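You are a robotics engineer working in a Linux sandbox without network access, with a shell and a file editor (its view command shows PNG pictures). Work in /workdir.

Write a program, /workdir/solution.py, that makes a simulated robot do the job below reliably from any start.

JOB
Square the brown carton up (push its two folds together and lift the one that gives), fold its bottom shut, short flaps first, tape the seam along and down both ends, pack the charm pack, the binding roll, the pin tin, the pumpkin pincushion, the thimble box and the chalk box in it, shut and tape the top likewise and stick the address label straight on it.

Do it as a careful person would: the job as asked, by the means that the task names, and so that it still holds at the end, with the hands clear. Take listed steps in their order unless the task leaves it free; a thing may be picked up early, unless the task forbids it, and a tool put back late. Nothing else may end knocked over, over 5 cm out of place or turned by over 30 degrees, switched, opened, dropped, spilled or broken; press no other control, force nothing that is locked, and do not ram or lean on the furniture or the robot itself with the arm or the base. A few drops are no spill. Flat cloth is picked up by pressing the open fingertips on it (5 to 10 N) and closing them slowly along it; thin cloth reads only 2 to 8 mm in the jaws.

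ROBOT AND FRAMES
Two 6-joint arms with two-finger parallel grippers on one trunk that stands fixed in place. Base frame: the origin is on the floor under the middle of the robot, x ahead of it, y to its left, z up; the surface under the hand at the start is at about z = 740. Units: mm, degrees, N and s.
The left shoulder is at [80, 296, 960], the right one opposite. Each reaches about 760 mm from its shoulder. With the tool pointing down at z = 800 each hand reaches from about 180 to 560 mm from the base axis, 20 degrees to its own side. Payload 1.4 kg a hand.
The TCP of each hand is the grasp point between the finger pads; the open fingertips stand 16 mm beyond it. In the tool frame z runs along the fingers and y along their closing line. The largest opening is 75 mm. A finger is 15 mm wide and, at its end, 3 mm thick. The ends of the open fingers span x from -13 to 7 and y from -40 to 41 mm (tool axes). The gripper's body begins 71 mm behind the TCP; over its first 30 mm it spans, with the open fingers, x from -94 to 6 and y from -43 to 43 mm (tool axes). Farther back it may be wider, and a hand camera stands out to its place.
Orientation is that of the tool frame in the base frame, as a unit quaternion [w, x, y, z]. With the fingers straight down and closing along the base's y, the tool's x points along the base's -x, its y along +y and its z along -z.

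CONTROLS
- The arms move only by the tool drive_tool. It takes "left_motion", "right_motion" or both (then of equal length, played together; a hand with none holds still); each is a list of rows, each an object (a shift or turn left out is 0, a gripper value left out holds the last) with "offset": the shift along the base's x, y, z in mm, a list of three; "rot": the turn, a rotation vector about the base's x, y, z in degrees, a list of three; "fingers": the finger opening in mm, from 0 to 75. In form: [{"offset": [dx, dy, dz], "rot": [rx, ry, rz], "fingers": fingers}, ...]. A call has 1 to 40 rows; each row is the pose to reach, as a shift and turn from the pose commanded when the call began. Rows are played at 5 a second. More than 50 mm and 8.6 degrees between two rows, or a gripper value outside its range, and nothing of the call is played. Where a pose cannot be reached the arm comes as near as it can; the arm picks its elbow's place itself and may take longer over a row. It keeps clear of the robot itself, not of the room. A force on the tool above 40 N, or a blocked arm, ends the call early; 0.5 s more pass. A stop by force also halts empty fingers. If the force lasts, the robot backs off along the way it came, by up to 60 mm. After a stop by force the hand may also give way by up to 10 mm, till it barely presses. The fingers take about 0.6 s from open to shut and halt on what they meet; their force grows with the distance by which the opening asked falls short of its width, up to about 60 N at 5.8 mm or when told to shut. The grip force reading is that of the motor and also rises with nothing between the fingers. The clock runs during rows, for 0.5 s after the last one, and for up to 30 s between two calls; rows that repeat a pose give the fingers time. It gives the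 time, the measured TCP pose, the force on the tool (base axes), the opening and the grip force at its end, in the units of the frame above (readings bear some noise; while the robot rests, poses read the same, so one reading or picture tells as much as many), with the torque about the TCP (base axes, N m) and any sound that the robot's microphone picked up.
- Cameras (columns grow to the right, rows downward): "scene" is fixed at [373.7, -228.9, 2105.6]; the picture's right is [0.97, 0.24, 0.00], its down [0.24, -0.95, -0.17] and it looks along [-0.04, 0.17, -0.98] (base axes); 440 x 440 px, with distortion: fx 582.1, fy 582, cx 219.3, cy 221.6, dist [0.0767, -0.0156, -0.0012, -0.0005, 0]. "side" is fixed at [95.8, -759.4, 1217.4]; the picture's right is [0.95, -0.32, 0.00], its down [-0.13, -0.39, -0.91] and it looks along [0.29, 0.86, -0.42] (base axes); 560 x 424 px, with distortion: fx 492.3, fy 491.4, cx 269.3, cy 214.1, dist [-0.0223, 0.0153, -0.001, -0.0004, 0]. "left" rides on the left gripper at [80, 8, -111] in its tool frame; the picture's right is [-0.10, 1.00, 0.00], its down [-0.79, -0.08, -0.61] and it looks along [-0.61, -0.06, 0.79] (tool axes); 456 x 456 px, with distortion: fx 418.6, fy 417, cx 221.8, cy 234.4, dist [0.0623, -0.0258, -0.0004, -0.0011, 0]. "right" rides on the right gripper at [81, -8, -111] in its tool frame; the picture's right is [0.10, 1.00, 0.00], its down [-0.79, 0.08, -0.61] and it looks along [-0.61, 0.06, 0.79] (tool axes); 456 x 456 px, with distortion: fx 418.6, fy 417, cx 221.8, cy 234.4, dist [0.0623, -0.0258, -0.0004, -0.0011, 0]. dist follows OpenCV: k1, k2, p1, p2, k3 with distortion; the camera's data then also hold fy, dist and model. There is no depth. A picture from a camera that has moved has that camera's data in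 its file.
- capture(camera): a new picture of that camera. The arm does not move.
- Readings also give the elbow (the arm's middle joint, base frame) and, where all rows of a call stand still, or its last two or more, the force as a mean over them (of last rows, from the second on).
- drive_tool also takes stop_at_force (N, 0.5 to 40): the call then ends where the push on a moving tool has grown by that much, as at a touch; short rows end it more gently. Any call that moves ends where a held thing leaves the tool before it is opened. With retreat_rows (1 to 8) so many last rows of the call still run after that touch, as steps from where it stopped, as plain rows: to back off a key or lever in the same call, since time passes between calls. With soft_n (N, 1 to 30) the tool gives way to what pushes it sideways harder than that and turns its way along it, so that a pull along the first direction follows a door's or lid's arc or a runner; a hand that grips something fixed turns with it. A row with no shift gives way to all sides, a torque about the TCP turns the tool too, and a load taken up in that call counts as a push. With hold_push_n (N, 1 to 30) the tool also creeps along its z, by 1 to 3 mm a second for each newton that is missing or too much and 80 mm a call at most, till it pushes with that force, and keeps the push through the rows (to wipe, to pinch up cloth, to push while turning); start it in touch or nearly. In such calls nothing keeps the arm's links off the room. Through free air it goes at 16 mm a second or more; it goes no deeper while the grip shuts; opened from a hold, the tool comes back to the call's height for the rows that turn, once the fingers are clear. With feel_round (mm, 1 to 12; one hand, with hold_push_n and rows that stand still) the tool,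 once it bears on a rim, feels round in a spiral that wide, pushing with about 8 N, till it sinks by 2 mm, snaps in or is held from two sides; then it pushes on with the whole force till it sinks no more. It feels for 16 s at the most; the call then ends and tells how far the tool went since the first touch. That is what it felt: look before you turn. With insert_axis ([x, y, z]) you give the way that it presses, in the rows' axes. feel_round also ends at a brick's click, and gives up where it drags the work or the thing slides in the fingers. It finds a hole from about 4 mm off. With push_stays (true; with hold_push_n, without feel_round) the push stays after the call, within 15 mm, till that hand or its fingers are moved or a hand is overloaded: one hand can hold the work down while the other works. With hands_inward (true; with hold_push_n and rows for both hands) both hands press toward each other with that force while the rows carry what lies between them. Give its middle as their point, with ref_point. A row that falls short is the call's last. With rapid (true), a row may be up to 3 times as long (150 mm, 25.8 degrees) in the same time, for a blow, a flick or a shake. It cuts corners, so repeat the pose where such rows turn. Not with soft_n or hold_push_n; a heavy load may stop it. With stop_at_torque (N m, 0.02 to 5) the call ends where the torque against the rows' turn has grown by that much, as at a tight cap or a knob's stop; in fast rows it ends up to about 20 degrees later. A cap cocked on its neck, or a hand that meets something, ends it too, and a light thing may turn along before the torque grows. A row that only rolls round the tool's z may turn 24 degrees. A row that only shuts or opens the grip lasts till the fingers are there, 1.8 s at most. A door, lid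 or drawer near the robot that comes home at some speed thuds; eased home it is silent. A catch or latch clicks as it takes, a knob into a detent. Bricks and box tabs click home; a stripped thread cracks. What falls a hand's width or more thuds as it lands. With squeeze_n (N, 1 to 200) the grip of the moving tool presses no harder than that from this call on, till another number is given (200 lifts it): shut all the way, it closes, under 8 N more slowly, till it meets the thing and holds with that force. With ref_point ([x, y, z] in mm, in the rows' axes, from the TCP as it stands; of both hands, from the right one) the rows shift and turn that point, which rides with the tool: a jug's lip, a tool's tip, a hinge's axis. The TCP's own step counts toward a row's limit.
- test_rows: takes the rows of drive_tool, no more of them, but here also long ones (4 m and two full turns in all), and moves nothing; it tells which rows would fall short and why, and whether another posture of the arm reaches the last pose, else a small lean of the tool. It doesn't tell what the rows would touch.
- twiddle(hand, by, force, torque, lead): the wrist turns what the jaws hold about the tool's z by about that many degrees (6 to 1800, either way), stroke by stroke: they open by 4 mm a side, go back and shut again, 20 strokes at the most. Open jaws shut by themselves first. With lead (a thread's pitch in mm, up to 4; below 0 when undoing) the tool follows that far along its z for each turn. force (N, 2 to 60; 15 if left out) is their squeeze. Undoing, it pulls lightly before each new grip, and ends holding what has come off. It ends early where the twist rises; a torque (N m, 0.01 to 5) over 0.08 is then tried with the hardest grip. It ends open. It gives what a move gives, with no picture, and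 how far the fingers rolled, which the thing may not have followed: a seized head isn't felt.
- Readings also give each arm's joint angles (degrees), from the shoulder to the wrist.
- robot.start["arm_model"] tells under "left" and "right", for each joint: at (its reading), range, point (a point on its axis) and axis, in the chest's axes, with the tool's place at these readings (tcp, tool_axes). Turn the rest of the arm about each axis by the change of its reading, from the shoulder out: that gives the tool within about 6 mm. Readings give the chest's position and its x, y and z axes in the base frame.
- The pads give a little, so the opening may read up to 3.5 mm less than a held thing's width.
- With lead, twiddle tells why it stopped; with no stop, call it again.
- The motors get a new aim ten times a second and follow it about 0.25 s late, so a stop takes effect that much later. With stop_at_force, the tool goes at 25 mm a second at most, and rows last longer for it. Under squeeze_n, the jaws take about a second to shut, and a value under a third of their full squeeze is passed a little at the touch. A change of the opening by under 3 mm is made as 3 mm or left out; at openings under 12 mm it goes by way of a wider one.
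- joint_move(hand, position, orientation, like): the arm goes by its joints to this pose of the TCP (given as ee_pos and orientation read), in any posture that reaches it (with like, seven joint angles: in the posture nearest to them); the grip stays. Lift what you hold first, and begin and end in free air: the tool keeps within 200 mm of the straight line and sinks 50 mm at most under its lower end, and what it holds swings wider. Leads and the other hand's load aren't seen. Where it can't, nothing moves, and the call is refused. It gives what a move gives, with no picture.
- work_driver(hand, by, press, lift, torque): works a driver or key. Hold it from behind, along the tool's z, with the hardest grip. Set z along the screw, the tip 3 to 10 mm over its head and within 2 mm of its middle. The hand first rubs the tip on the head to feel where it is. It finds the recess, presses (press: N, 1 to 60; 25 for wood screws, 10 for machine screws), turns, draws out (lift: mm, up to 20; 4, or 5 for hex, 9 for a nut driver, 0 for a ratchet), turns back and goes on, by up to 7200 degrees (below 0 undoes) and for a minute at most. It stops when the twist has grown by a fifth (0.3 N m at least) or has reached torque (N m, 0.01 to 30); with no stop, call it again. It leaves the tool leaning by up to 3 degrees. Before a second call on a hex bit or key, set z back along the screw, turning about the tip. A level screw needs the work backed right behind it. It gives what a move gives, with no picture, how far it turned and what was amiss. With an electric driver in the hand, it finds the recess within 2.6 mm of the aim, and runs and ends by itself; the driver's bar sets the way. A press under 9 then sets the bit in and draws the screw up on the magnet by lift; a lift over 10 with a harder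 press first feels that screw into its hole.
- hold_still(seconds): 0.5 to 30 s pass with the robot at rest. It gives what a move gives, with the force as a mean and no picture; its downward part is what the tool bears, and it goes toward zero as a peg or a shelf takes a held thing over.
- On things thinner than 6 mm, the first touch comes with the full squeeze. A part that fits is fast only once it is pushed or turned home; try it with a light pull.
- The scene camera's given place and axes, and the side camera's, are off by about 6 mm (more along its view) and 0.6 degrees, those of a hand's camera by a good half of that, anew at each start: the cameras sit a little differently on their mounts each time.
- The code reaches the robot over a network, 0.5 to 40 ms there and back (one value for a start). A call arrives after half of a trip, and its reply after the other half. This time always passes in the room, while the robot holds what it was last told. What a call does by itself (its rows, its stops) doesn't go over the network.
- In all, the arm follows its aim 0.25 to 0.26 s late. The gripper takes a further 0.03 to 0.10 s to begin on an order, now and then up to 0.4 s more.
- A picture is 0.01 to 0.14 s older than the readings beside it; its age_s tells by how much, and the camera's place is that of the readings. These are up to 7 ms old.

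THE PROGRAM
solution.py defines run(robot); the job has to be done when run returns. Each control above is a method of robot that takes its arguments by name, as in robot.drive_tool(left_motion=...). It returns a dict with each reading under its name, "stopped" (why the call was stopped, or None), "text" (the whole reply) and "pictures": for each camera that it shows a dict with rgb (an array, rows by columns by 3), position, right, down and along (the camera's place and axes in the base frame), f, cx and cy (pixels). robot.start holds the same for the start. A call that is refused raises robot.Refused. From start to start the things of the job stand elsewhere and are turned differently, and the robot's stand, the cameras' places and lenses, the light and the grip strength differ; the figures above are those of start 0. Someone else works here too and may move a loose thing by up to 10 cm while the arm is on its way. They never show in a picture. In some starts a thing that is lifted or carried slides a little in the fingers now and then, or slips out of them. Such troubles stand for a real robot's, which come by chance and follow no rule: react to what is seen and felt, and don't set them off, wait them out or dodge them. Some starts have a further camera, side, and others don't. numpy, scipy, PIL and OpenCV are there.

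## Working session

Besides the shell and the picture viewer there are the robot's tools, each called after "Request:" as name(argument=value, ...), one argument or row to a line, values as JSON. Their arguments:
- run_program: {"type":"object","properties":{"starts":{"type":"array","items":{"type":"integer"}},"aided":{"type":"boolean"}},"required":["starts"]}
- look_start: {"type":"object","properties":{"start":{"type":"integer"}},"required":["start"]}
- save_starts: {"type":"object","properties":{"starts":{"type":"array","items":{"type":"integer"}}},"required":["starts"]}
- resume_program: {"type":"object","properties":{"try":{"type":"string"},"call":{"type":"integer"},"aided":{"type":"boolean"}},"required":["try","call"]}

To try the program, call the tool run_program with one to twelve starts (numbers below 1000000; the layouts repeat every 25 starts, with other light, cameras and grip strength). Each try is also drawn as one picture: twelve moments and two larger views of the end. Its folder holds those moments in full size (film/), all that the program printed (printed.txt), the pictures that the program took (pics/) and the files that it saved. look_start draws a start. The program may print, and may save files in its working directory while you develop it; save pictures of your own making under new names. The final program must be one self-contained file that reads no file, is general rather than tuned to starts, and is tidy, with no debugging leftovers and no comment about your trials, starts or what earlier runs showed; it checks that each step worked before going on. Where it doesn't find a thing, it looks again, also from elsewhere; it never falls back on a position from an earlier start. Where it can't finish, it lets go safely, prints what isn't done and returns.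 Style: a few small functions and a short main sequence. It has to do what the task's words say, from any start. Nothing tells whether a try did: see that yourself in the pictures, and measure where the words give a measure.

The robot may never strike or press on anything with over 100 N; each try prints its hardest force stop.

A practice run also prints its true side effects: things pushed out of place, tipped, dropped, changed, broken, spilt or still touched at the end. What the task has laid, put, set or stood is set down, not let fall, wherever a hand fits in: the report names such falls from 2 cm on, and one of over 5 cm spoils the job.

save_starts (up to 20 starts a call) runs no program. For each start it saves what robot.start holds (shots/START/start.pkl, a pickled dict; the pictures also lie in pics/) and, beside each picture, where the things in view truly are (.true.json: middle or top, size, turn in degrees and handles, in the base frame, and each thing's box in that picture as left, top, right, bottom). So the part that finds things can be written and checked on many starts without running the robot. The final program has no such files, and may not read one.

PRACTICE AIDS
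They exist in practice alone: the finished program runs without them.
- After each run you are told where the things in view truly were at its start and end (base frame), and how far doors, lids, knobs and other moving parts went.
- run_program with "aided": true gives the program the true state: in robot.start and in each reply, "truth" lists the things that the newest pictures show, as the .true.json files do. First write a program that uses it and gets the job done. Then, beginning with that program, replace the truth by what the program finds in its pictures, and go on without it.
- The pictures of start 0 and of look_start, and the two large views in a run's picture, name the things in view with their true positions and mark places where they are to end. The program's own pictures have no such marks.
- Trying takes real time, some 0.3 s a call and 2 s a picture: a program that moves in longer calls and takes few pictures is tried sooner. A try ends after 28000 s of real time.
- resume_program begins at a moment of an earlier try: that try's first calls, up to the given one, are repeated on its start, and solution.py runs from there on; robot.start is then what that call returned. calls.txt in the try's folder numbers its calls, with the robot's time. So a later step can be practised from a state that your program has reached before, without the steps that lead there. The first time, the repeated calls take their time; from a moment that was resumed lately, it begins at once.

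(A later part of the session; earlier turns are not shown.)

```bash
cd /workdir && cat src/tape.py src/main.py src/dev.py
```

```text
# ---------------------------------------------------------------- taping

TAPING = Pose((-52, -17, 30), axes(vec(sin(10), 0, -cos(10)), X))  # the grasp of the gun, with the camera over its roll
ROLLER = vec(141, -50, 29)


def heard(g, sound):
    return re.search(rf"\b{sound}\b", g.reply["text"]) is not None


def turn_gun(g):
    """Lays the gun down beside the work spot, turned so that the right hand can grasp it for taping."""
    def slack(frame):
        yield g.right.margin(frame * TAPING) - 3
        yield apart(bulk("gun", frame), work_space(g))
        yield from reaching(g, "right", "gun", frame, TAPING)

    def rate(frame):
        yield 14 - np.dot(gun.gap(frame), (1 / 40, 1 / 60))
        yield from slack(frame)
        yield from reaching(g, "right", "gun", frame, grasps("gun", 0)[0])
        yield 50 * on_table(g, frame * vec((-50, 0, 0), (30, 70, 0), (30, -60, 0))) - 30
        yield apart(bulk("gun", frame), g.blocks("gun"))

    for _ in range(3):
        gun = g.frames["gun"] or locate(g, "gun")
        if min(slack(gun)) > -3:
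            return
        frames = [upright(gun.p + (x, y, 0), yaw) for x in range(-160, 121, 20) for y in range(-140, 101, 20) for yaw in range(0, 121, 8)]
        frame, rating = best(frames, rate)
        log("rest", np.round(frame.p - gun.p)[:2], heading(frame.R[:, 0]), rating)
        check(rating > -3, "there is no room to turn the gun")
        shift(g, "gun", [frame])
    raise Failed("the gun cannot be grasped for taping")


def rolling(rim, along, height, turn):
    """The right hand with the gun's roller over the seam; a positive turn lets the handle trail. Either way it points a little to the near side."""
    past_elbow = np.clip(heading(rim.inv() * shoulder("left")) - 88, 0, 12)
    R = rotmat(np.interp(turn, (-54, 0, 42), (past_elbow, 0, -5)) * Z) @ rotmat(turn * X) @ np.column_stack([-Z, -Y, -X])
    return rim * Pose((0, along, height), R) * Pose(-ROLLER) * TAPING


def roll(g, stations, ahead=0, down=0, speed=40):
    """Takes the roller through some stations with a push, which the left hand backs along the seam; tells whether tape came off."""
    arm, rim = g.right, g.carton.rim
    push, poses = vec(0, ahead, -down), [rolling(rim, *station) for station in stations]
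    pushes = dict(right=rim.R @ push, left=g.left.push * Z - 0.7 * ahead * rim.R[:, 1])
    target, ripped = poses[-1] * arm.point, False
    for _ in range(4):
        g.move(speed=speed, spin=25, push=pushes, right=poses, left=g.left.goal)
        ripped, miss = ripped or heard(g, "rip"), (target - arm.pose * arm.point) @ rim.R
        log("roll", stations[-1], np.round(-miss), np.round(arm.force @ rim.R))
        check(norm(miss) < 28, "the roller has left its way")
        if norm(miss[push == 0]) < 4.5:
            break
        poses = [arm.goal + rim.R @ (0.9 * miss * (push == 0))]
    return ripped


def bear_down(g, force):
    """Holds the carton to the table with the left hand, pressing lightly at first to feel that it is there."""
    for push in (max(6, -g.left.push[2]), force):
        g.move(push=dict(left=-push * Z), left=g.left.goal)
        check(norm(g.left.lag) < 16, "the left hand finds no hold on the carton")


def lift_off(g):
    """Takes the left hand off the carton, parting the fingers first so that their tips come free of the card."""
    g.move(left=g.left.goal)
    g.grip(left=36)
    g.move(left=g.left.goal + g.carton.rim.R @ (0, 32, 28))
    park(g, "left")


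def hold_seam(g):
    """Presses both long flaps shut with the left hand, a fingertip on each."""
    def pose(height, lean=50):
        return tip(g.carton.rim * vec(0, 40, height), g.carton.leaning(-88, lean))

    ajar = min(g.carton.flaps[::2]) < 70
    travel(g, "left", pose(75), 75)
    for height, width in ((40, 58), (26, 36), (13, 28), (5, 28)):
        g.lead("left", [pose(height)], near=5)
        state(g, "seam %.0f" % norm(g.left.push))
        check(height > 20 or not ajar or norm(g.left.push) > 2, "the fingers have missed the flaps")
        g.grip(left=width)
    g.move(push=dict(left=g.left.push - 3 * Z), left=max((pose(5, lean) for lean in range(32, 45, 3)), key=lambda steep: min(0, g.left.margin(steep))))
    bear_down(g, 17)
    state(g, "seam held", True)
    believe(g, g.carton.but(flaps=(90,) * 4))


def hold_aside(g):
    """Holds the carton down on the far side of the seam, clear of the gun's way over its left end."""
    rim, blocks = g.carton.rim, g.things["carton"]
    way = [arm_balls(g.right, rolling(rim, *station), 22) for station in ((60, 14, -54), (115, 14, -54), (113, -45, -54), (120, -45, -35))]
    way = [np.concatenate(column) for column in zip(*way)]
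    options = [tip(rim * vec(46, 62, 3), R) for R in attitudes("left", rim.p, range(20, 66, 9), range(-90, 16, 15)) if sticks(R, Z)]

    def rate(pose):
        yield g.left.margin(pose * Pose(-25 * Z) + 10 * Z) + 5
        yield joints("left", pose)[0][2] - 60  # a bent elbow stays clear of the gun's handle
        yield room(g.left, pose, 0, (), blocks)
        yield between([column[16:] for column in arm_balls(g.left, pose, 0)], way)

    pose, rating = best(options, rate)
    log("aside", pose.R[:, 2] @ rim.R * 10, rating)
    travel(g, "left", pose * Pose(-25 * Z) + 10 * Z, 0)
    g.move(speed=50, left=pose)
    bear_down(g, 12)


def lay_tape(g):
    """Rolls tape up the right end of the carton, along the seam and down the left end, and cuts it; tells whether all of it stuck."""
    travel(g, "right", rolling(g.carton.rim, -140, -20, 42))
    roll(g, [(-122, -42, 42)], speed=60)
    stuck = [roll(g, [(-116, -43, 42), (-116, -41, 42), (-116, -11, 42)], ahead=6.5, speed=20)]
    state(g, "wall", True)
    believe(g, g.carton.but(rim=g.carton.rim * Pose(-g.right.lag @ g.carton.rim.R * Y / 2)))
    roll(g, [(-119, -10, 42), (-118, 10, 35), (-105, 19, 20), (-90, 17, 5)])
    stuck.append(roll(g, [(-86, 13, 5), (-58, 13, 5)], ahead=1, down=7, speed=30))
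    state(g, "mid", True)
    lift_off(g)
    roll(g, [(10, 13, -10), (50, 14, -54)], down=7, speed=30)
    hold_aside(g)
    stuck.append(roll(g, [(92, 14, -54)], down=7))
    state(g, "end", True)
    roll(g, [(98, 16, -54), (113, 16, -54), (122, 10, -54)])
    roll(g, [(123, -10, -54)])
    stuck.append(roll(g, [(115, -10, -54), (115, -12, -54), (115, -43, -54)], ahead=-7, speed=20))
    state(g, "down", True)
    for turn in (-45, -35, -25, -15):
        g.move(spin=25, push=dict(right=g.right.push), right=rolling(g.carton.rim, 115, -44, turn))
        if heard(g, "snap"):
            break
    roll(g, [(117, -44, turn), (140, -44, turn)])
    state(g, "taped %s" % stuck, True)
    lift_off(g)
    return all(stuck)


def tape(g):
    """Tapes the folded flaps at the rim shut, and lays the gun down where it was taken from."""
    bring_back(g)
    turn_gun(g)
    pick(g, "gun", lambda frame: ("right", TAPING))
    g.right.point = TAPING.inv() * ROLLER
    track(g, g.carton, hands=["left"], skew=1)
    hold_seam(g)
    stuck = lay_tape(g)
    g.right.point = FINGERTIPS
    put(g, "right", g.frames["gun"])
    flaps = track(g, g.carton, g.carton.folded({FAR: 50, NEAR: 50}), skew=1).flaps
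    check(stuck and min(flaps) > 75, "the tape does not hold")


# ---------------------------------------------------------------- the job

TRIES = 4


def free_hand(g, hand):
    """Takes a hand off the work, and lays down what it carries or looks for what it has lost."""
    arm, carried = g.arms[hand], g.arms[hand].carried
    arm.point = FINGERTIPS
    if carried and holds(arm, *carried):
        g.move(speed=80, **{hand: arm.goal + max(30, TABLE + 240 - arm.goal.p[2]) * Z})
        return put(g, hand, g.frames[carried[0]])
    if carried:
        name, fallen = carried[0], arm.goal * carried[1].inv()
        note(g, name, placed((*fallen.p[:2], heading(fallen.R[:, 0]))))
        g.frames[name] = g.frames[name] if packed(g, name) else None
    let_go(g, hand, min(75, arm.width + 20))
    g.move(speed=80, **{hand: [arm.goal * Pose(-45 * Z), arm.goal * Pose(-45 * Z) + 40 * Z]})
    park(g, hand)


def recover(g):
    """Frees both hands after some trouble, and looks where things are now."""
    with contextlib.suppress(Failed):
        g.move(left=g.left.pose, right=g.right.pose)
    for hand in ("left", "right", "left"):
        with contextlib.suppress(Failed):
            if g.arms[hand].goal.gap(PARK[hand])[0] > 20 or g.arms[hand].carried:
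                free_hand(g, hand)
    with contextlib.suppress(Failed):
        if g.carton:
            track(g, g.carton)


def attempt(g, step, *details):
    """Tries a step a few times; tells whether it has worked."""
    for _ in range(TRIES):
        try:
            log("STEP", DEV.n, step.__name__, *details)
            step(g, *details)
            return True
        except (Failed, g.robot.Refused) as trouble:
            log("TROUBLE", trouble)
            print("Trouble:", trouble)
            recover(g)
    return False


def tidy_up(g):
    """Puts the tape gun back where it was found, as nearly as the carton lets it, and the hands out of the way."""
    home = g.homes.get("gun")
    if home and np.any(locate(g, "gun").gap(home) > vec(30, 15)):
        places = [home + (x, y, 0) for x, y in itertools.product((-18, 0, 18), repeat=2)]
        shift(g, "gun", [max(places, key=lambda place: min(8, apart(bulk("gun", place), g.things["carton"])) - place.gap(home)[0] / 4)])
        check(np.all(locate(g, "gun").gap(home) < vec(38, 20)), "the gun is not back in its place")
    park(g)


SHUTTING = [(fold_short_flap, LEFT), (fold_short_flap, RIGHT), (fold_long_flap, FAR), (fold_long_flap, NEAR)]
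JOB = {"find the things": [(get_ready,)],
       "square the carton up": [(open_flat,), (square_up,)],
       "fold the bottom shut": [(turn_gun,), (stand_up,), *SHUTTING],
       "tape the bottom": [(tape,)],
       "turn the carton over": [(lay_down,), (stand_up,)],
       **{f"pack the {name}": [(pack, name)] for name in STOWAGE},
       "fold the top shut": SHUTTING,
       "tape the top": [(tape,)],
       "stick the label on": [(stick_label,)]}


def run(robot):
    g, to_do = Rig(robot), list(JOB)
    while to_do and all(attempt(g, *step) for step in JOB[to_do[0]]):
        to_do.pop(0)
    if not attempt(g, tidy_up):
        to_do.append("put the tape gun back")
    print("Not done: " + "; ".join(to_do) if to_do else "The job is done.")

import pickle, re, base64, io, time, zlib
np.set_printoptions(precision=1, suppress=True, linewidth=200)
TRIES = 2; RESUME = None; ARMS = False
class DEV:
    n = 0; g = None; T = {}; views = []; said = []; f = None
def log(*a):
    print(re.sub(r'\[ +', '[', re.sub(' +', ' ', ' '.join('%.1f' % x if isinstance(x, float) else str(x) for x in a))), file=DEV.f, flush=True)
class _Pk(pickle.Pickler):
    def persistent_id(s, o):
        if type(o).__name__ in ('Pose', 'Block', 'View', 'Carton', 'Good', 'Floor', 'Arm', 'Spot') and not isinstance(o, type): return (type(o).__name__, dict(o.__dict__))
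class _Up(pickle.Unpickler):
    def persistent_load(s, i):
        o = globals()[i[0]].__new__(globals()[i[0]]); o.__dict__.update(i[1]); return o
def dumps(o): b = io.BytesIO(); _Pk(b).dump(o); return b.getvalue()
def loads(b): return _Up(io.BytesIO(b)).load()
def keep(g):
    pickle.dump((DEV.n, zlib.compress(dumps(({h: dict(a.__dict__) for h, a in g.arms.items()}, {k: v for k, v in g.__dict__.items() if k not in ('robot', 'arms', 'left', 'right', 'reply', 'views')})))), DEV.st); DEV.st.flush()
class Taped:
    def __init__(s, robot): s.r = robot
    def __getattr__(s, k):
        f = getattr(s.r, k)
        if k in ('start', 'Refused'): return f
        def call(**kw):
            keep(DEV.g) if DEV.g else 0
            r = f(**kw); DEV.n += 1
            DEV.last = {t['name']: t for t in r.get('truth', [])} if k == 'capture' else {}; DEV.T.update(DEV.last); DEV.seen = {n: (t, i) for n, (t, i) in getattr(DEV, 'seen', {}).items() if i > DEV.n - 7}; DEV.seen.update({n: (t, DEV.n) for n, t in DEV.last.items()}); DEV.fresh = {n: t for n, (t, i) in DEV.seen.items()}
            odd = [l for l in r['text'].split('\n') if not l.startswith(('t:', 'left_', 'right_', 'chest', 'left joints', 'right joints', 'taken', 'truth', 'stops so'))]
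            if odd or r['stopped']: log('  #%d' % DEV.n, k, r['stopped'], odd)
            return r
        return call
_rig, _view = Rig.__init__, View.__init__
def _rig2(g, robot):
    DEV.f = open('log.txt', 'w'); DEV.st = open('states.bin', 'wb'); DEV.vf = open('views.bin', 'wb')
    _rig(g, Taped(robot)); DEV.g = g
    if RESUME:
        DEV.n = RESUME[0]
        arms, rest = loads(zlib.decompress(base64.b64decode(RESUME[1])))
        for h, d in arms.items(): g.arms[h].__dict__.update(d)
        g.__dict__.update(rest)
def _view2(v, g, name):
    _view(v, g, name); v.truth = DEV.last; v.n = DEV.n
    pickle.dump(dumps(v), DEV.vf); DEV.vf.flush()
Rig.__init__, View.__init__ = _rig2, _view2
def side(g):
    if 'side' in g.robot.start['pictures'] or RESUME:
        try: g.robot.capture(camera='side')
        except g.robot.Refused: pass
def state(g, tag='', pic=False, show=('brown carton',)):
    if pic: side(g)
    o = []
    for n, t in sorted(DEV.T.items()):
        if 'now' in t: o.append(''.join(w[0] for w in n.split()[2:]).upper()[:2] + '=%d' % t['now'])
        elif n in show: o.append('%s%s y%d t%d' % (n.split()[-1], np.array(t['centre'], int), t['yaw'], t['tilt']))
    a = ' | '.join('%s %s e%s F%s w%.0f' % (h[0], np.round(m.pose * m.point).astype(int), np.round(-m.lag).astype(int), np.round(m.force).astype(int), m.width) for h, m in g.arms.items() if m.goal.gap(PARK[h])[0] > 30)
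    log('#%d' % DEV.n, tag, a if ARMS else '', ' '.join(x for x in o if x not in DEV.said and not x.endswith(('=0', '=1')))); DEV.said = o
def _off(c):
    m = c.rim * (-51 * Z); W = [t['centre'] for n, t in DEV.fresh.items() if n == 'brown carton' or n.endswith('wall')]
    B = np.array([b.pose.p for b in c.blocks()[::3]]); e = [B[cdist([w], B).argmin()] - w for w in W]
    t = DEV.fresh.get('brown carton'); y = heading(c.rim.R[:, 1])
    return '%s yaw %.0f err %s %s' % (np.round(m), y - 90, np.mean(e, 0) if e else '', '%.1f' % wrap(y - t['yaw'], 180) if t else '')
DEV.off = _off; DEV.fresh = {}

def steps(g, first=0, last=99, tries=True):
    for n, s in list(enumerate([s for v in JOB.values() for s in v] + [(tidy_up,)]))[first:last + 1]:
        if not tries: s[0](g, *s[1:])
        elif not attempt(g, *s): break
```

```bash
cd /workdir && cat src/goods.py; ./px 150 30 350 280 0.9 4 094_115:360-389 094_124:380-420 >/dev/null; ls runs/094_start115/pics | head -100 | tr '\n' ' ' | tail -c 1200
```

```text
# ---------------------------------------------------------------- picking up and putting down

def over(pose):
    """Where a hand hovers before it comes down to a pose."""
    return pose + (70 * Z - 50 * (X + Y) * pose.R[:, 2])


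def grasps(name, lean, askew=0):
    """Tool poses in a good's frame that hold it by its sides; a positive lean lowers the camera."""
    if name == "gun":
        return [Pose((-75, -17, 30), rotmat(-lean / 2 * Y) @ DOWN)]
    form, size, _ = GOODS[name]
    yaws = range(0, 360, 90 if form is CUBE else 20)
    height = 16 if form is PLUMP else size[2]
    return [upright(height * Z, yaw + askew) * Pose(R=rotmat(-lean * Y) @ DOWN) * Pose((4, 0, -8)) for yaw in yaws]


def thickness(name, grasp):
    """The width of a thing between the fingers."""
    return BULK[name][0][1][np.abs(grasp.R[:2, 1]).argmax()]


def opening(name, grasp):
    return min(75, thickness(name, grasp) + 22)


def holds(arm, name, grasp):
    return abs(arm.width - thickness(name, grasp) + 2) < 9


def reaching(g, hand, name, frame, grasp, blocks=()):
    """Rates how a hand can take or leave a thing in a frame, with some further blocks in its way."""
    for pose in (frame * grasp, over(frame * grasp)):
        yield room(g.arms[hand], pose, opening(name, grasp), [*g.blocks(name), *blocks])


def takes(g, name, frame, blocks=()):
    """The ways to take a thing, each as a rating, a hand and a grasp."""
    for askew, lean, hand in itertools.product((0, -12, 12), range(0, 61, 10), SIDE):
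        for grasp in grasps(name, lean, askew):
            yield min(18 - lean / 5 - abs(askew) / 3, 69 - thickness(name, grasp), *reaching(g, hand, name, frame, grasp, blocks)), hand, grasp


def approach(g, name, plan):
    """Brings a hand over a thing, until a look from there shows it still in its place; gives the plan for that place."""
    seen = None
    for _ in range(5):
        frame = g.frames[name] or locate(g, name)
        hand, grasp, *rest = plan(frame)
        park(g, OTHER[hand])
        travel(g, hand, over(frame * grasp), opening(name, grasp))
        if seen and seen.gap(frame)[0] < 15:
            return hand, grasp, *rest
        seen, g.frames[name] = frame, FINDERS[name](g, [View(g, "scene"), View(g, hand)])
    raise Failed(f"the {name} does not stay where it is seen")


def pick(g, name, plan):
    """Lifts a thing; plan gives the hand, the grasp and anything else for the frame in which it lies."""
    squeeze, weight = (10, 0.4) if name in GOODS else (200, 4.3)
    for _ in range(4):
        hand, grasp, *rest = approach(g, name, plan)
        arm, pose = g.arms[hand], g.frames[name] * grasp
        g.homes.setdefault(name, g.frames[name])
        g.move(speed=80, **{hand: pose})
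        if norm(arm.lag) < 10:
            g.grip(rows=5, squeeze=squeeze, **{hand: 0})
        state(g, "took " + name)
        if holds(arm, name, grasp):
            arm.load = weight, grasp.inv() * np.mean([centre for centre, _ in BULK[name]], 0)
            g.move(speed=80, **{hand: over(pose)})
        if holds(arm, name, grasp):
            del g.things[name]
            arm.carried, arm.held, arm.idle = (name, grasp), lining(bulk(name, grasp.inv())), True
            return hand, *rest
        let_go(g, hand, opening(name, grasp))
        g.move(**{hand: over(pose)})
        g.frames[name], arm.idle = None, True
    raise Failed(f"the {name} cannot be picked up")


def let_go(g, hand, width):
    arm = g.arms[hand]
    arm.carried, arm.load, arm.held = None, (0.0, np.zeros(3)), np.zeros((0, 4))
    g.move(**{hand: arm.goal})
    g.grip(**{hand: width})


def put(g, hand, frame):
    """Sets what a hand carries down on the table."""
    name, grasp = g.arms[hand].carried
    travel(g, hand, over(frame * grasp))
    check(holds(g.arms[hand], name, grasp), f"the {name} has slipped out of the fingers")
    g.move(speed=70, **{hand: frame * grasp})
    let_go(g, hand, opening(name, grasp))
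    note(g, name, frame)
    g.move(**{hand: over(frame * grasp)})
    g.arms[hand].idle = True


def shift(g, name, frames):
    """Moves a good to one of some frames, the best ones first."""
    def plan(frame):
        def rate(option):
            (number, there), (spare, hand, grasp) = option
            yield min(spare, 12 - 8 * number / len(frames))
            yield from reaching(g, hand, name, there, grasp)

        ((_, there), (_, hand, grasp)), rating = best(itertools.product(enumerate(frames), takes(g, name, frame)), rate)
        log("shift", name[:5], hand[0], np.round(there.p[:2]), rating)
        if rating < -3:
            raise NoRoom(f"there is no room to move the {name}")
        return hand, grasp, there

    put(g, *pick(g, name, plan))


def likeliest(liking, yaws, count=12):
    """Frames at the places that are liked best, 24 mm apart."""
    order = np.argsort(-liking[::6, ::6], axis=None)[:count]
    return [upright(place, yaw) for place in GRID[::6, ::6].reshape(-1, 3)[order] for yaw in yaws]


def in_way(g, blocks):
    return [name for name in GOODS if name in g.things and apart(g.things[name], blocks) < 5]


def make_room(g, blocks):
    """Moves goods out of some blocks and from where the standing carton would bar them; tells whether there were any."""
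    def handy(name, frame):
        return any(take[0] > 2 for take in takes(g, name, frame, [Block(g.spot + 87 * Z, (170, 230, 174))]))

    moved = False
    for name in sorted(set(GOODS) & set(g.things), key=lambda name: g.things[name][0].pose.p[0]):
        if name in in_way(g, blocks) or not handy(name, g.frames[name] or locate(g, name)):
            free = np.minimum(clearance(g, g.blocks(name) + blocks), away(g.spot.p) - 130)
            liking = 3 * np.minimum(free, 50) - np.abs(away(shoulder("left")) - 380) / 4 - away(shoulder("right")) / 10
            with contextlib.suppress(NoRoom):
                shift(g, name, sorted(likeliest(liking, range(0, 360, 30), 20), key=lambda frame: not handy(name, frame)))
                moved = True
    return moved


# ---------------------------------------------------------------- packing

STOWAGE = {  # in the order of packing, each good's frame over the middle of the carton's underside
    "charm pack": upright((0, 66, 7), -90), "binding roll": upright((-39, 0, 7)),
    "pin tin": upright((-39, 0, 45)), "pumpkin pincushion": upright((6, 66, 31), -90),
    "thimble box": upright((14, -66, 7), 90), "chalk box": upright((14, -62, 39), 90)}


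def packed(g, name):
    return g.carton is not None and g.carton.foot > 0 and (np.abs(g.carton.rim.inv() * g.frames[name].p)[:2] < (72, 102)).all()


def stowing(g, name):
    """A good's way down from the rim frame, as deep as the right hand fits into the carton, and the lean of the grasp for that."""
    def frames(drop, lean, turn, inset, tilt):
        frame = STOWAGE[name] * upright((inset, 0, drop - g.carton.height), turn)
        above = Pose(frame * vec(2, 0, 95 - frame.p[2]), rotmat(-tilt * Y) @ frame.R)
        return [frame.toward(above, share) for share in (1, 0.6, 0.3, 0)]

    def rate(option):
        drop, lean, turn, inset, tilt = option
        yield 7 - drop / 3 - abs(turn) / 20 - abs(inset) / 8 + (lean - tilt) / 30
        grasp, way = grasps(name, lean)[0], [g.carton.rim * frame for frame in frames(*option)]
        yield from (room(g.right, frame * grasp, thickness(name, grasp) + 10, g.blocks(name)) for frame in way[::-1])
        yield apart(bulk(name, way[-1] + 10 * Z), g.things["carton"])

    option, rating = best(itertools.product(range(0, 41, 2), range(0, -16, -3), (0, -10, 10, -20, 20), (0, -2, 3, 6), (0, 15)), rate)
    log("stow", name[:5], *option, rating)
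    check(rating > -3, f"there is no room for the {name} in the carton")
    return frames(*option), option[1]


def fetch(g, name, lean):
    """Picks a good up with the right hand leaning so; where it lies too far off for that, it is first moved nearer."""
    def rated(frame):
        options = [grasp for grasp in grasps(name, lean) if thickness(name, grasp) < 60]
        return best(options, lambda grasp: reaching(g, "right", name, frame, grasp))

    def plan(frame):
        grasp, rating = rated(frame)
        check(rating > -3, f"there is no room to grasp the {name}")
        return "right", grasp

    for _ in range(3):
        if rated(g.frames[name] or locate(g, name))[1] > 2:
            break
        free = np.minimum(clearance(g, g.blocks(name), brink=4), clearance(g, g.things["carton"], brink=100) - 20)
        liking = 5 * np.minimum(free, 55) - np.maximum(away(shoulder("right")), 390) - away(g.frames[name].p) / 4
        shift(g, name, sorted(likeliest(liking, range(0, 360, 30), 40), key=lambda frame: -min(8, rated(frame)[1])))
    pick(g, name, plan)


def pack(g, name):
    """Sets a good down in its place in the carton."""
    if g.frames[name] and packed(g, name):
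        return
    bring_back(g)
    way, lean = stowing(g, name)
    fetch(g, name, lean)
    rim, grasp = track(g, g.carton, hands=["left"], skew=0).rim, grasps(name, lean)[0]
    park(g, "left")
    travel(g, "right", rim * way[0] * grasp)
    g.move(speed=70, right=[rim * frame * grasp + -4 * Z for frame in way])
    state(g, "stowed %s" % np.round(g.right.lag), show=())
    check(holds(g.right, name, grasp) and g.right.lag[2] > -15, f"the {name} does not go into the carton")
    let_go(g, "right", thickness(name, grasp) + 10)
    note(g, name, rim * STOWAGE[name] + -g.carton.height * Z)
    g.move(speed=100, right=[rim * frame * grasp for frame in way[::-1]])
    g.right.idle = True


# ---------------------------------------------------------------- the label

def see_label(g, frame, droop=0):
    """How the label lies in its plane, which is about that of a frame, or hangs down from the pinched end by an angle."""
    def shape(numbers):
        hanging = Pose(-30 * X, rotmat((droop + numbers[3]) * Y)) * Pose(30 * X)
        return [frame * hanging * upright((*numbers[:2], 0), numbers[2]) * part(CUBE, 0, (90, 56, 0.4))]

    numbers, contrast = fit(look(g, frame.p, ["right"]), WHITE, shape, np.zeros(4), (12, 12, 10, droop / 4))
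    state(g, "label %s %.2f" % (numbers, contrast), show=("address label",))
    check(contrast > 0.25, "the label is not over the carton")
    return upright((*numbers[:2], 0), numbers[2])


def peel_label(g, place):
    """Peels the label off its feeder with the left hand and holds it over its place; gives the pinch, in its frame."""
    label = locate(g, "label") + 75 * Z
    pinches = [(turn, pitch, tip(-30 * X, rotmat(turn * Z) @ rotmat(pitch * Y) @ axes(X, camera * Y)))
               for turn in range(-60, 61, 10) for pitch in (18, 26, 34, 42) for camera in (-1, 1)]

    def rate(option):
        turn, pitch, pinch = option
        yield 15 - (abs(turn) + abs(pitch - 26)) / 6
        yield from (room(g.left, frame * pinch, 20, g.blocks("label", "carton"), g.things["label"] + g.things["carton"]) for frame in (label, place + 8 * Z))

    (_, pitch, pinch), rating = best(pinches, rate)
    log("pinch", _, pitch, rating)
    check(rating > -3, "there is no room to take the label")
    travel(g, "left", label * pinch * Pose(-35 * Z), 24)
    g.move(speed=40, left=label * pinch)
    g.grip(rows=4, squeeze=15, left=0)
    g.move(speed=25, left=[label * Pose(shift) * pinch for shift in ((-10, 0, 15), (-20, 0, 70))])
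    g.left.held = vec((0, 0, 45, 30), (0, 0, 75, 30))
    travel(g, "left", place * pinch + 75 * Z)
    g.left.held = np.zeros((0, 4))
    return see_label(g, place + 75 * Z, pitch + 4).inv() * pinch


def stick_label(g):
    """Lays the label lengthwise on the shut carton and presses it on."""
    carton = track(g, g.carton, skew=0)
    place = carton.rim * upright((-34, 40, 2), -90)

    def dab(x, y, height):
        return tip(place * vec(x, y, height), carton.leaning(20, 25))

    pinch = peel_label(g, place)
    g.move(speed=50, left=place * Pose(7 * Z, rotmat(-5 * Y)) * pinch)
    travel(g, "right", dab(36, 0, 45), 0)
    for x, y in ((36, 0), (0, 0), (-34, 0), *itertools.product((-34, 0, 34), (-18, 18))):
        g.move(speed=80, right=[dab(x, y, 20), dab(x, y, 1)])
        g.move(push=dict(right=-8 * Z), right=dab(x, y, 1))
        if not g.left.idle:
            state(g, "dab", True, show=("address label",))
            g.grip(left=8)
            g.move(speed=30, left=g.left.goal + place.R @ (-45, 0, 5))
            park(g, "left")
        g.move(speed=80, right=[dab(x, y, 1), dab(x, y, 20)])
    far, askew = see_label(g, track(g, carton, skew=0).rim * carton.rim.inv() * place).gap(Pose())
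    check(far < 25 and askew < 6, "the label does not lie straight on the carton")
t.json 011_left.png 013_right.json 013_right.png 017_left.json 017_left.png 019_right.json 019_right.png 023_left.json 023_left.png 025_right.json 025_right.png 029_left.json 029_left.png 031_right.json 031_right.png 035_left.json 035_left.png 037_right.json 037_right.png 041_left.json 041_left.png 043_right.json 043_right.png 047_left.json 047_left.png 049_right.json 049_right.png 084_left.json 084_left.png 087_right.json 087_right.png 088_scene.json 088_scene.png 092_scene.json 092_scene.png 094_right.json 094_right.png 107_scene.json 107_scene.png 109_right.json 109_right.png 124_left.json 124_left.png 128_right.json 128_right.png 129_scene.json 129_scene.png 135_scene.json 135_scene.png 137_left.json 137_left.png 139_right.json 139_right.png 143_side.json 143_side.png 153_right.json 153_right.png 154_scene.json 154_scene.png 161_side.json 161_side.png 167_side.json 167_side.png 171_left.json 171_left.png 176_right.json 176_right.png 177_scene.json 177_scene.png 182_side.json 182_side.png 189_left.json 189_left.png 194_right.json 194_right.png 195_scene.json 195_scene.png 202_side.json 202_side.png 205_side.json 205_side.png 207_side.json 207_side.png 211_side.json 211_side.png 
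```

```bash
cd /workdir && for s in 115 116 117 118 119 123 114 124; do echo "== $s"; awk '/STEP.*lay_down/{f=1} f{print} /TROUBLE|STEP.*stand_up/{if(f&&c++>=0)exit}' runs/094_start$s/log.txt | cut -c1-170 | head -9; done; ./px 150 30 350 280 0.9 4 094_115:371-389@side 094_116:415-433@side 094_117:442-460@side 094_119:407-425@side >/dev/null
```

```text
== 115
STEP 371 lay_down
flank [2.5 -8.7 -4.3] True 10.8
flank [7. 5.7 -4.4] False 6.8
#377 clamp carton[398 -246 862] y-50 t90
#379 rolling carton[402 -243 882] y-51 t90
#381 rolled carton[414 -238 861] y-52 t90 LT=2
#389 track [464. -195. 861.] yaw 37 err [-3.2 -1.6 0. ] -1.6 skew 1 flaps [90. 90. 90. 90.] ['0.25', '0.51'] carton[411 -238 861] y-51 t90
TROUBLE the carton has not rolled over
== 116
STEP 415 lay_down
flank [2.5 -8.7 -4.3] True 8.8
flank [8. 5.2 -3.1] True 10.4
#421 clamp carton[406 -229 863] y-51 t90
#423 rolling carton[421 -229 906] y-55 t100
#425 rolled carton[429 -181 888] y-86 t90 LB=89 RB=89
#433 track [477. -180. 861.] yaw 27 err [0.8 -2.7 0. ] -1.2 skew -1 flaps [90. 90. 90. 90.] ['0.25', '0.51'] carton[412 -210 861] y-62 t90
TROUBLE the carton has not rolled over
== 117
STEP 442 lay_down
flank [2.5 -8.7 -4.3] True 0.7
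flank [7.1 5.5 -4.4] False 6.6
#448 clamp carton[411 -237 863] y-47 t90
#450 rolling carton[416 -235 889] y-49 t90
#452 rolled carton[426 -226 861] y-52 t90
#460 track [480. -183. 861.] yaw 38 err [2.6 -3.3 0. ] -0.8 skew -1 flaps [90. 90. 90. 90.] ['0.37', '0.60'] carton[421 -225 861] y-51 t90
TROUBLE the carton has not rolled over
== 118
STEP 481 lay_down
flank [2.5 -8.7 -4.3] True 9.5
flank [6. 2.3 -7.7] False 2.0
#487 clamp carton[447 -241 861] y-39 t90
#489 rolling carton[447 -238 879] y-39 t90
#491 rolled carton[455 -235 861] y-39 t90 LT=9
#500 track [483. -184. 861.] yaw 50 err [-17.8 -3.2 0. ] 0.4 skew -0 flaps [90. 90. 90. 90.] ['0.25', '0.57'] carton[455 -236 861] y-40 t90
TROUBLE the carton has not rolled over
== 119
STEP 407 lay_down
flank [2.5 -8.7 -4.3] True 9.7
flank [5.4 3.4 -7.7] False 1.8
#413 clamp carton[413 -204 863] y-46 t90
#415 rolling carton[414 -202 880] y-45 t90
#417 rolled carton[425 -198 861] y-46 t90 LT=2
#425 track [468. -149. 861.] yaw 43 err [-7.9 -0.2 0. ] -0.4 skew -0 flaps [90. 90. 90. 90.] ['0.39', '0.55'] carton[422 -197 861] y-47 t90
TROUBLE the carton has not rolled over
== 123
STEP 467 lay_down
flank [2.5 -8.7 -4.3] True 10.3
flank [7.9 4.2 -4.4] False 5.1
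#473 clamp carton[426 -230 862] y-45 t90
#475 rolling carton[429 -226 896] y-46 t103
#477 rolled carton[434 -225 861] y-47 t90 LT=9
#486 track [482. -174. 861.] yaw 41 err [-2.2 3. 0. ] -0.4 skew 0 flaps [90. 90. 90. 90.] ['0.33', '0.58'] carton[430 -225 861] y-49 t90
TROUBLE the carton has not rolled over
== 114
STEP 467 lay_down
flank [1.7 -9.4 -3. ] True 8.0
flank [7.4 3.8 -5.6] False 4.6
#473 clamp carton[418 -241 863] y-45 t90
#475 rolling carton[453 -235 945] y-49 t133
#477 rolled carton[495 -187 895] y-56 t175
#486 track [481. -188. 814.] yaw 38 err [-0. -4.6 0.8] -1.6 skew 0 flaps [0. 0. 0. 0.] ['0.53', '0.11'] carton[481 -183 885] y-50 t180
STEP 486 stand_up
== 124
STEP 409 lay_down
flank [1.7 -9.4 -3. ] True 11.4
flank [6.4 3.8 -6.7] False 4.5
#415 clamp carton[415 -239 862] y-49 t90
#417 rolling carton[446 -229 939] y-52 t133
#419 rolled carton[495 -191 895] y-60 t175
#428 track [479. -195. 814.] yaw 35 err [-4. -9.1 0.8] -1.5 skew 0 flaps [0. 0. 0. 0.] ['0.46', '0.20'] carton[483 -186 885] y-54 t180
STEP 428 stand_up
```

View /workdir/v/a.png

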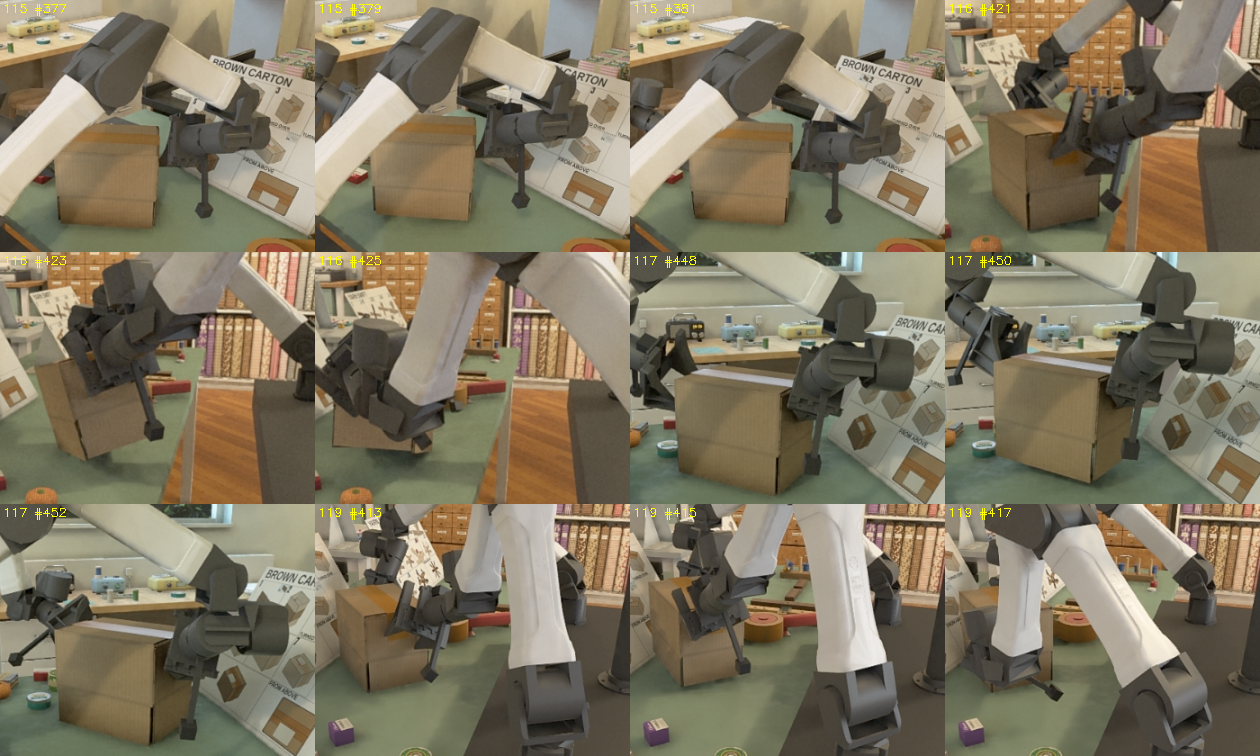

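```bash
cd /workdir && ./st 094_115 374 382; ./st 094_117 445 453;  ./st 094_119 410 418; ./px 170 70 220 180 1.9 3 094_117:448-452@side 094_119:413-417@side 094_116:421-425@side >/dev/null
```

```text
374 [1 135 -53] e[1 0 1] P[0 0 0] F[0 0 1] w75 | [0 -135 -57] e[0 0 -3] P[0 0 0] F[1 -5 0] w0
375 [-1 107 -53] e[-1 1 1] P[0 0 0] F[1 3 1] w75 | [-1 -107 -56] e[-1 -1 -2] P[0 0 0] F[0 -3 0] w0
376 [-1 106 -54] e[-1 0 0] P[0 -12 0] F[1 11 -1] w75 | [0 -103 -56] e[0 3 -2] P[0 12 0] F[1 -12 0] w0
377 [-1 106 -54] e[-1 0 0] P[0 -12 0] F[1 11 -1] w75 | [0 -103 -56] e[0 3 -2] P[0 12 0] F[1 -12 0] w0
378 [6 105 -30] e[1 -1 2] P[0 -12 0] F[-1 12 1] w75 | [4 -105 -37] e[-2 1 -5] P[0 12 0] F[0 -12 -2] w0
379 [6 105 -30] e[1 -1 2] P[0 -12 0] F[-1 12 1] w75 | [4 -105 -37] e[-2 1 -5] P[0 12 0] F[0 -12 -2] w0
380 [18 100 -78] e[7 -6 20] P[0 -12 0] F[0 21 8] w74 | [19 -110 -70] e[8 -4 28] P[0 12 0] F[-2 -12 6] w0
381 [18 100 -78] e[7 -6 20] P[0 -12 0] F[0 21 8] w74 | [19 -110 -70] e[8 -4 28] P[0 12 0] F[-2 -12 6] w0
382 [-4 135 -48] e[-4 0 2] P[0 0 0] F[0 0 1] w75 | [2 -134 -52] e[2 1 -2] P[0 0 0] F[1 7 2] w0
445 [1 135 -53] e[1 0 1] P[0 0 0] F[1 1 0] w74 | [-2 -133 -57] e[-2 2 -3] P[0 0 0] F[2 -5 0] w0
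446 [-1 107 -53] e[-1 1 1] P[0 0 0] F[0 0 0] w74 | [-1 -108 -58] e[-1 -2 -4] P[0 0 0] F[2 -4 0] w0
447 [-2 105 -51] e[-2 -1 3] P[0 -12 0] F[0 13 0] w74 | [1 -105 -59] e[1 1 -5] P[0 12 0] F[1 -13 -1] w0
448 [-2 105 -51] e[-2 -1 3] P[0 -12 0] F[0 13 0] w74 | [1 -105 -59] e[1 1 -5] P[0 12 0] F[1 -13 -1] w0
449 [8 99 -19] e[2 -7 13] P[0 -12 0] F[0 13 1] w74 | [3 -109 -37] e[-3 -3 -4] P[0 12 0] F[-1 -10 -1] w0
450 [8 99 -19] e[2 -7 13] P[0 -12 0] F[0 13 1] w74 | [3 -109 -37] e[-3 -3 -4] P[0 12 0] F[-1 -10 -1] w0
451 [25 96 -70] e[14 -10 28] P[0 -12 0] F[1 16 6] w74 | [16 -112 -72] e[4 -6 26] P[0 12 0] F[-2 -11 4] w0
452 [25 96 -70] e[14 -10 28] P[0 -12 0] F[1 16 6] w74 | [16 -112 -72] e[4 -6 26] P[0 12 0] F[-2 -11 4] w0
453 [1 134 -49] e[1 -1 1] P[0 0 0] F[0 -2 -1] w74 | [3 -134 -52] e[3 1 -2] P[0 0 0] F[0 8 2] w0
410 [0 136 -55] e[0 1 -1] P[0 0 0] F[1 1 0] w75 | [1 -138 -52] e[1 -3 2] P[0 0 0] F[-2 3 0] w0
411 [-2 107 -53] e[-2 1 1] P[0 0 0] F[0 2 0] w75 | [-1 -107 -55] e[-1 -1 -1] P[0 0 0] F[1 -3 0] w0
412 [-1 107 -55] e[-1 1 -1] P[0 -12 0] F[-1 11 1] w75 | [-1 -104 -55] e[-1 2 -1] P[0 12 0] F[-2 -6 0] w0
413 [-1 107 -55] e[-1 1 -1] P[0 -12 0] F[-1 11 1] w75 | [-1 -104 -55] e[-1 2 -1] P[0 12 0] F[-2 -6 0] w0
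414 [6 109 -36] e[1 3 -3] P[0 -12 0] F[0 12 -1] w75 | [2 -103 -33] e[-3 3 -1] P[0 12 0] F[-1 -11 -1] w0
415 [6 109 -36] e[1 3 -3] P[0 -12 0] F[0 12 -1] w75 | [2 -103 -33] e[-3 3 -1] P[0 12 0] F[-1 -11 -1] w0
416 [15 104 -81] e[4 -2 17] P[0 -12 0] F[0 15 5] w74 | [18 -108 -71] e[6 -2 27] P[0 12 0] F[-2 -10 4] w0
417 [15 104 -81] e[4 -2 17] P[0 -12 0] F[0 15 5] w74 | [18 -108 -71] e[6 -2 27] P[0 12 0] F[-2 -10 4] w0
418 [-4 135 -48] e[-4 0 2] P[0 0 0] F[-1 -1 0] w75 | [0 -132 -51] e[0 3 -1] P[0 0 0] F[0 1 1] w0
```

View /workdir/v/a.png

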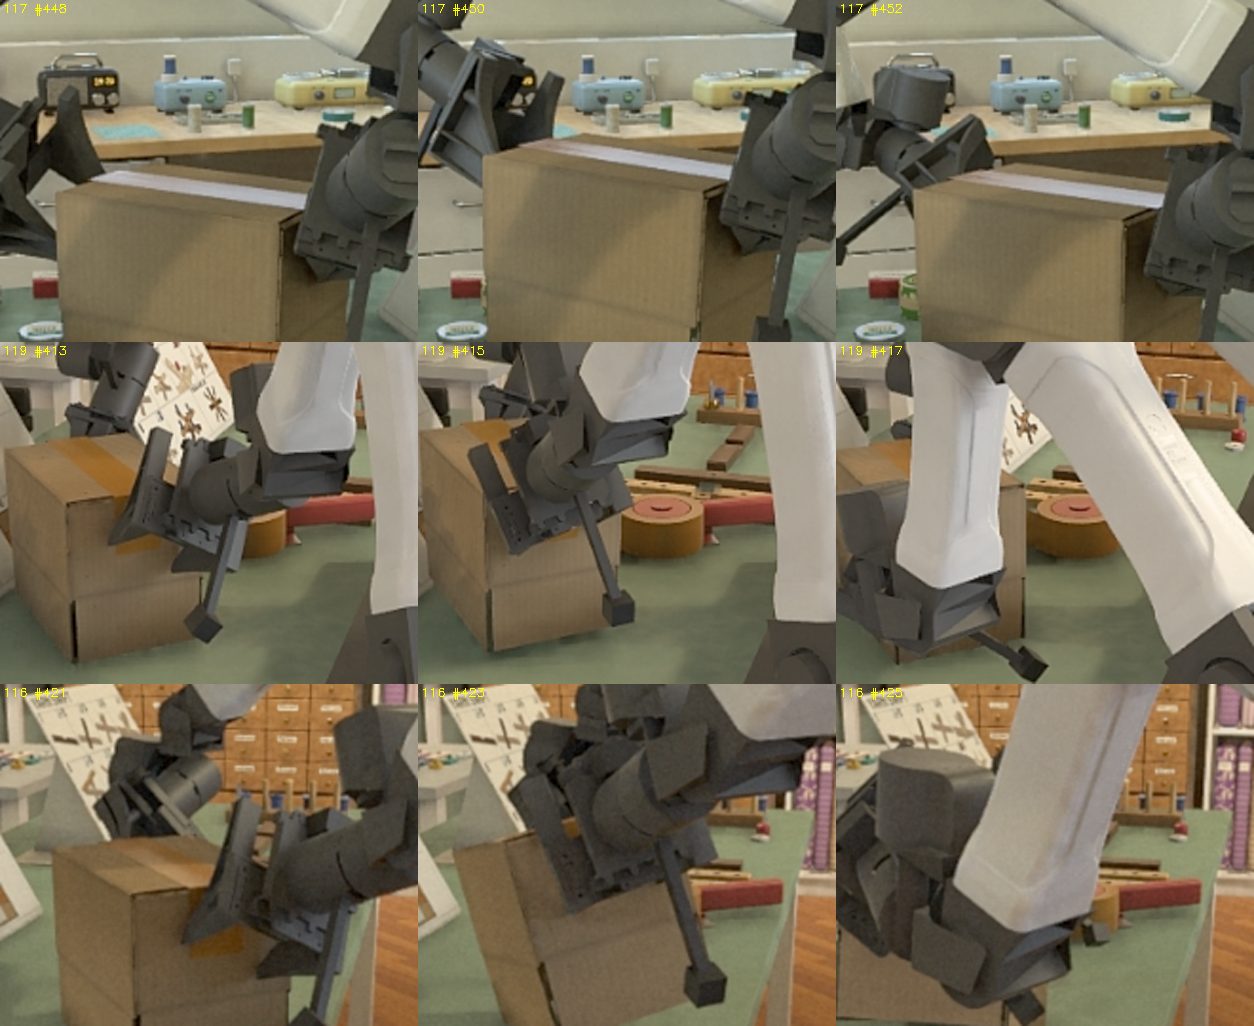

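```bash
cd /workdir; ./st 094_114 471 478; ./st 094_124 413 420; cat tryat.py; sed -n '/^def swing_round/,/^def lay_down/p' /tmp/carton_093.py; for s in 114 115 116 117 118 119 123 124; do grep -E "track|STEP" runs/094_start$s/log.txt | awk '/STEP.* tape/{f=1} /lay_down/{exit} f&&/track/{printf "%s %s %s yaw %s; ", $3,$4,$5,$7}'; echo; done
```

```text
471 [-1 107 -52] e[-1 1 2] P[0 0 0] F[0 2 1] w74 | [-1 -109 -56] e[-1 -3 -2] P[0 0 0] F[1 -3 -1] w0
472 [-2 106 -50] e[-2 0 4] P[0 -12 0] F[0 14 -1] w74 | [1 -108 -56] e[1 -2 -2] P[0 12 0] F[-1 -7 1] w0
473 [-2 106 -50] e[-2 0 4] P[0 -12 0] F[0 14 -1] w74 | [1 -108 -56] e[1 -2 -2] P[0 12 0] F[-1 -7 1] w0
474 [11 89 5] e[5 -17 37] P[0 -12 0] F[1 13 2] w74 | [2 -117 -44] e[-3 -11 -12] P[0 12 0] F[-1 -11 -2] w0
475 [11 89 5] e[5 -17 37] P[0 -12 0] F[1 13 2] w74 | [2 -117 -44] e[-3 -11 -12] P[0 12 0] F[-1 -11 -2] w0
476 [33 92 -74] e[22 -14 24] P[0 -12 0] F[3 11 0] w74 | [3 -114 -108] e[-9 -8 -10] P[0 12 0] F[-3 -12 0] w0
477 [33 92 -74] e[22 -14 24] P[0 -12 0] F[3 11 0] w74 | [3 -114 -108] e[-9 -8 -10] P[0 12 0] F[-3 -12 0] w0
478 [-3 135 -50] e[-3 0 0] P[0 0 0] F[-1 -1 0] w74 | [-2 -136 -51] e[-2 -1 -1] P[0 0 0] F[0 2 1] w0
413 [-1 108 -51] e[-1 2 3] P[0 0 0] F[0 2 1] w75 | [-1 -109 -55] e[-1 -3 -1] P[0 0 0] F[-4 6 1] w0
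414 [0 107 -53] e[0 1 1] P[0 -12 0] F[0 19 1] w75 | [0 -109 -55] e[0 -3 -1] P[0 12 0] F[0 -10 0] w0
415 [0 107 -53] e[0 1 1] P[0 -12 0] F[0 19 1] w75 | [0 -109 -55] e[0 -3 -1] P[0 12 0] F[0 -10 0] w0
416 [11 97 -9] e[5 -9 23] P[0 -12 0] F[-1 13 -1] w75 | [5 -116 -38] e[-1 -10 -6] P[0 12 0] F[-1 -12 -1] w0
417 [11 97 -9] e[5 -9 23] P[0 -12 0] F[-1 13 -1] w75 | [5 -116 -38] e[-1 -10 -6] P[0 12 0] F[-1 -12 -1] w0
418 [34 93 -75] e[23 -13 23] P[0 -12 0] F[0 17 5] w75 | [4 -115 -105] e[-7 -9 -7] P[0 12 0] F[-4 -9 0] w0
419 [34 93 -75] e[23 -13 23] P[0 -12 0] F[0 17 5] w75 | [4 -115 -105] e[-7 -9 -7] P[0 12 0] F[-4 -9 0] w0
420 [-3 134 -49] e[-3 -1 1] P[0 0 0] F[0 0 0] w75 | [0 -136 -52] e[0 -1 -2] P[0 0 0] F[0 2 2] w0
# python3 tryat.py 'code' RUN_START:CALL ... : dry run from recorded states
src=open('/workdir/dry.py').read(); exec(src[:src.index('def one(s)')])
ims=[]; DEV.last={}
for a in sys.argv[2:]:
    r,n=a.split(':'); g=mock_of(r,int(n)); OUT=[]; bad=''; t0=time.time()
    try: exec(sys.argv[1],globals(),dict(g=g))
    except Exception as e:
        tb=traceback.extract_tb(e.__traceback__)[2:]; bad='%s in %s'%(str(e)[:90],'>'.join(f.name+('' if isinstance(e,Failed) else ':%d'%f.lineno) for f in tb if f.name!='check'))
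    print(a,'; '.join(k for k,_ in itertools.groupby(o for _,o in OUT)),bad,'(%.0fs)'%(time.time()-t0)); ims.append(draw(g,a))
montage(ims,4,gamma=1)
def swing_round(g):
    """Turns the taped carton more squarely toward the robot, by pushing at two opposite corners; gives the carton."""
    carton = g.carton
    if abs(heading(carton.rim.R[:, 0]) - 10) < 12:
        return carton
    there = carton.but(rim=upright(carton.rim.p, 10))
    lever = math.copysign(52, heading(carton.rim.R[:, 0]) - 10)
    stations = ((0, 135), (0, 106), (0.5, 102), (1, 101), (1, 135))
    legs = flank(g, lambda s: [carton.rim.toward(there.rim, share) * vec(s * lever, s * y, -28) for share, y in stations], carton.blocks())
    g.move(speed=30, **legs(1, 4))
    return track(g, there, hands=[], skew=0)


def lay_down(g):
[457. -200. 861.] yaw 35; [468. -192. 861.] yaw 44; 
[445. -205. 861.] yaw 38; [448. -200. 861.] yaw 39; 
[441. -188. 861.] yaw 30; [462. -185. 861.] yaw 39; 
[444. -192. 861.] yaw 34; [464. -187. 861.] yaw 42; 
[442. -194. 861.] yaw 35; [474. -188. 861.] yaw 50; 
[445. -157. 861.] yaw 35; [458. -153. 861.] yaw 44; 
[451. -181. 861.] yaw 32; [473. -178. 861.] yaw 44; 
[449. -201. 861.] yaw 34; [464. -198. 861.] yaw 40; 
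```

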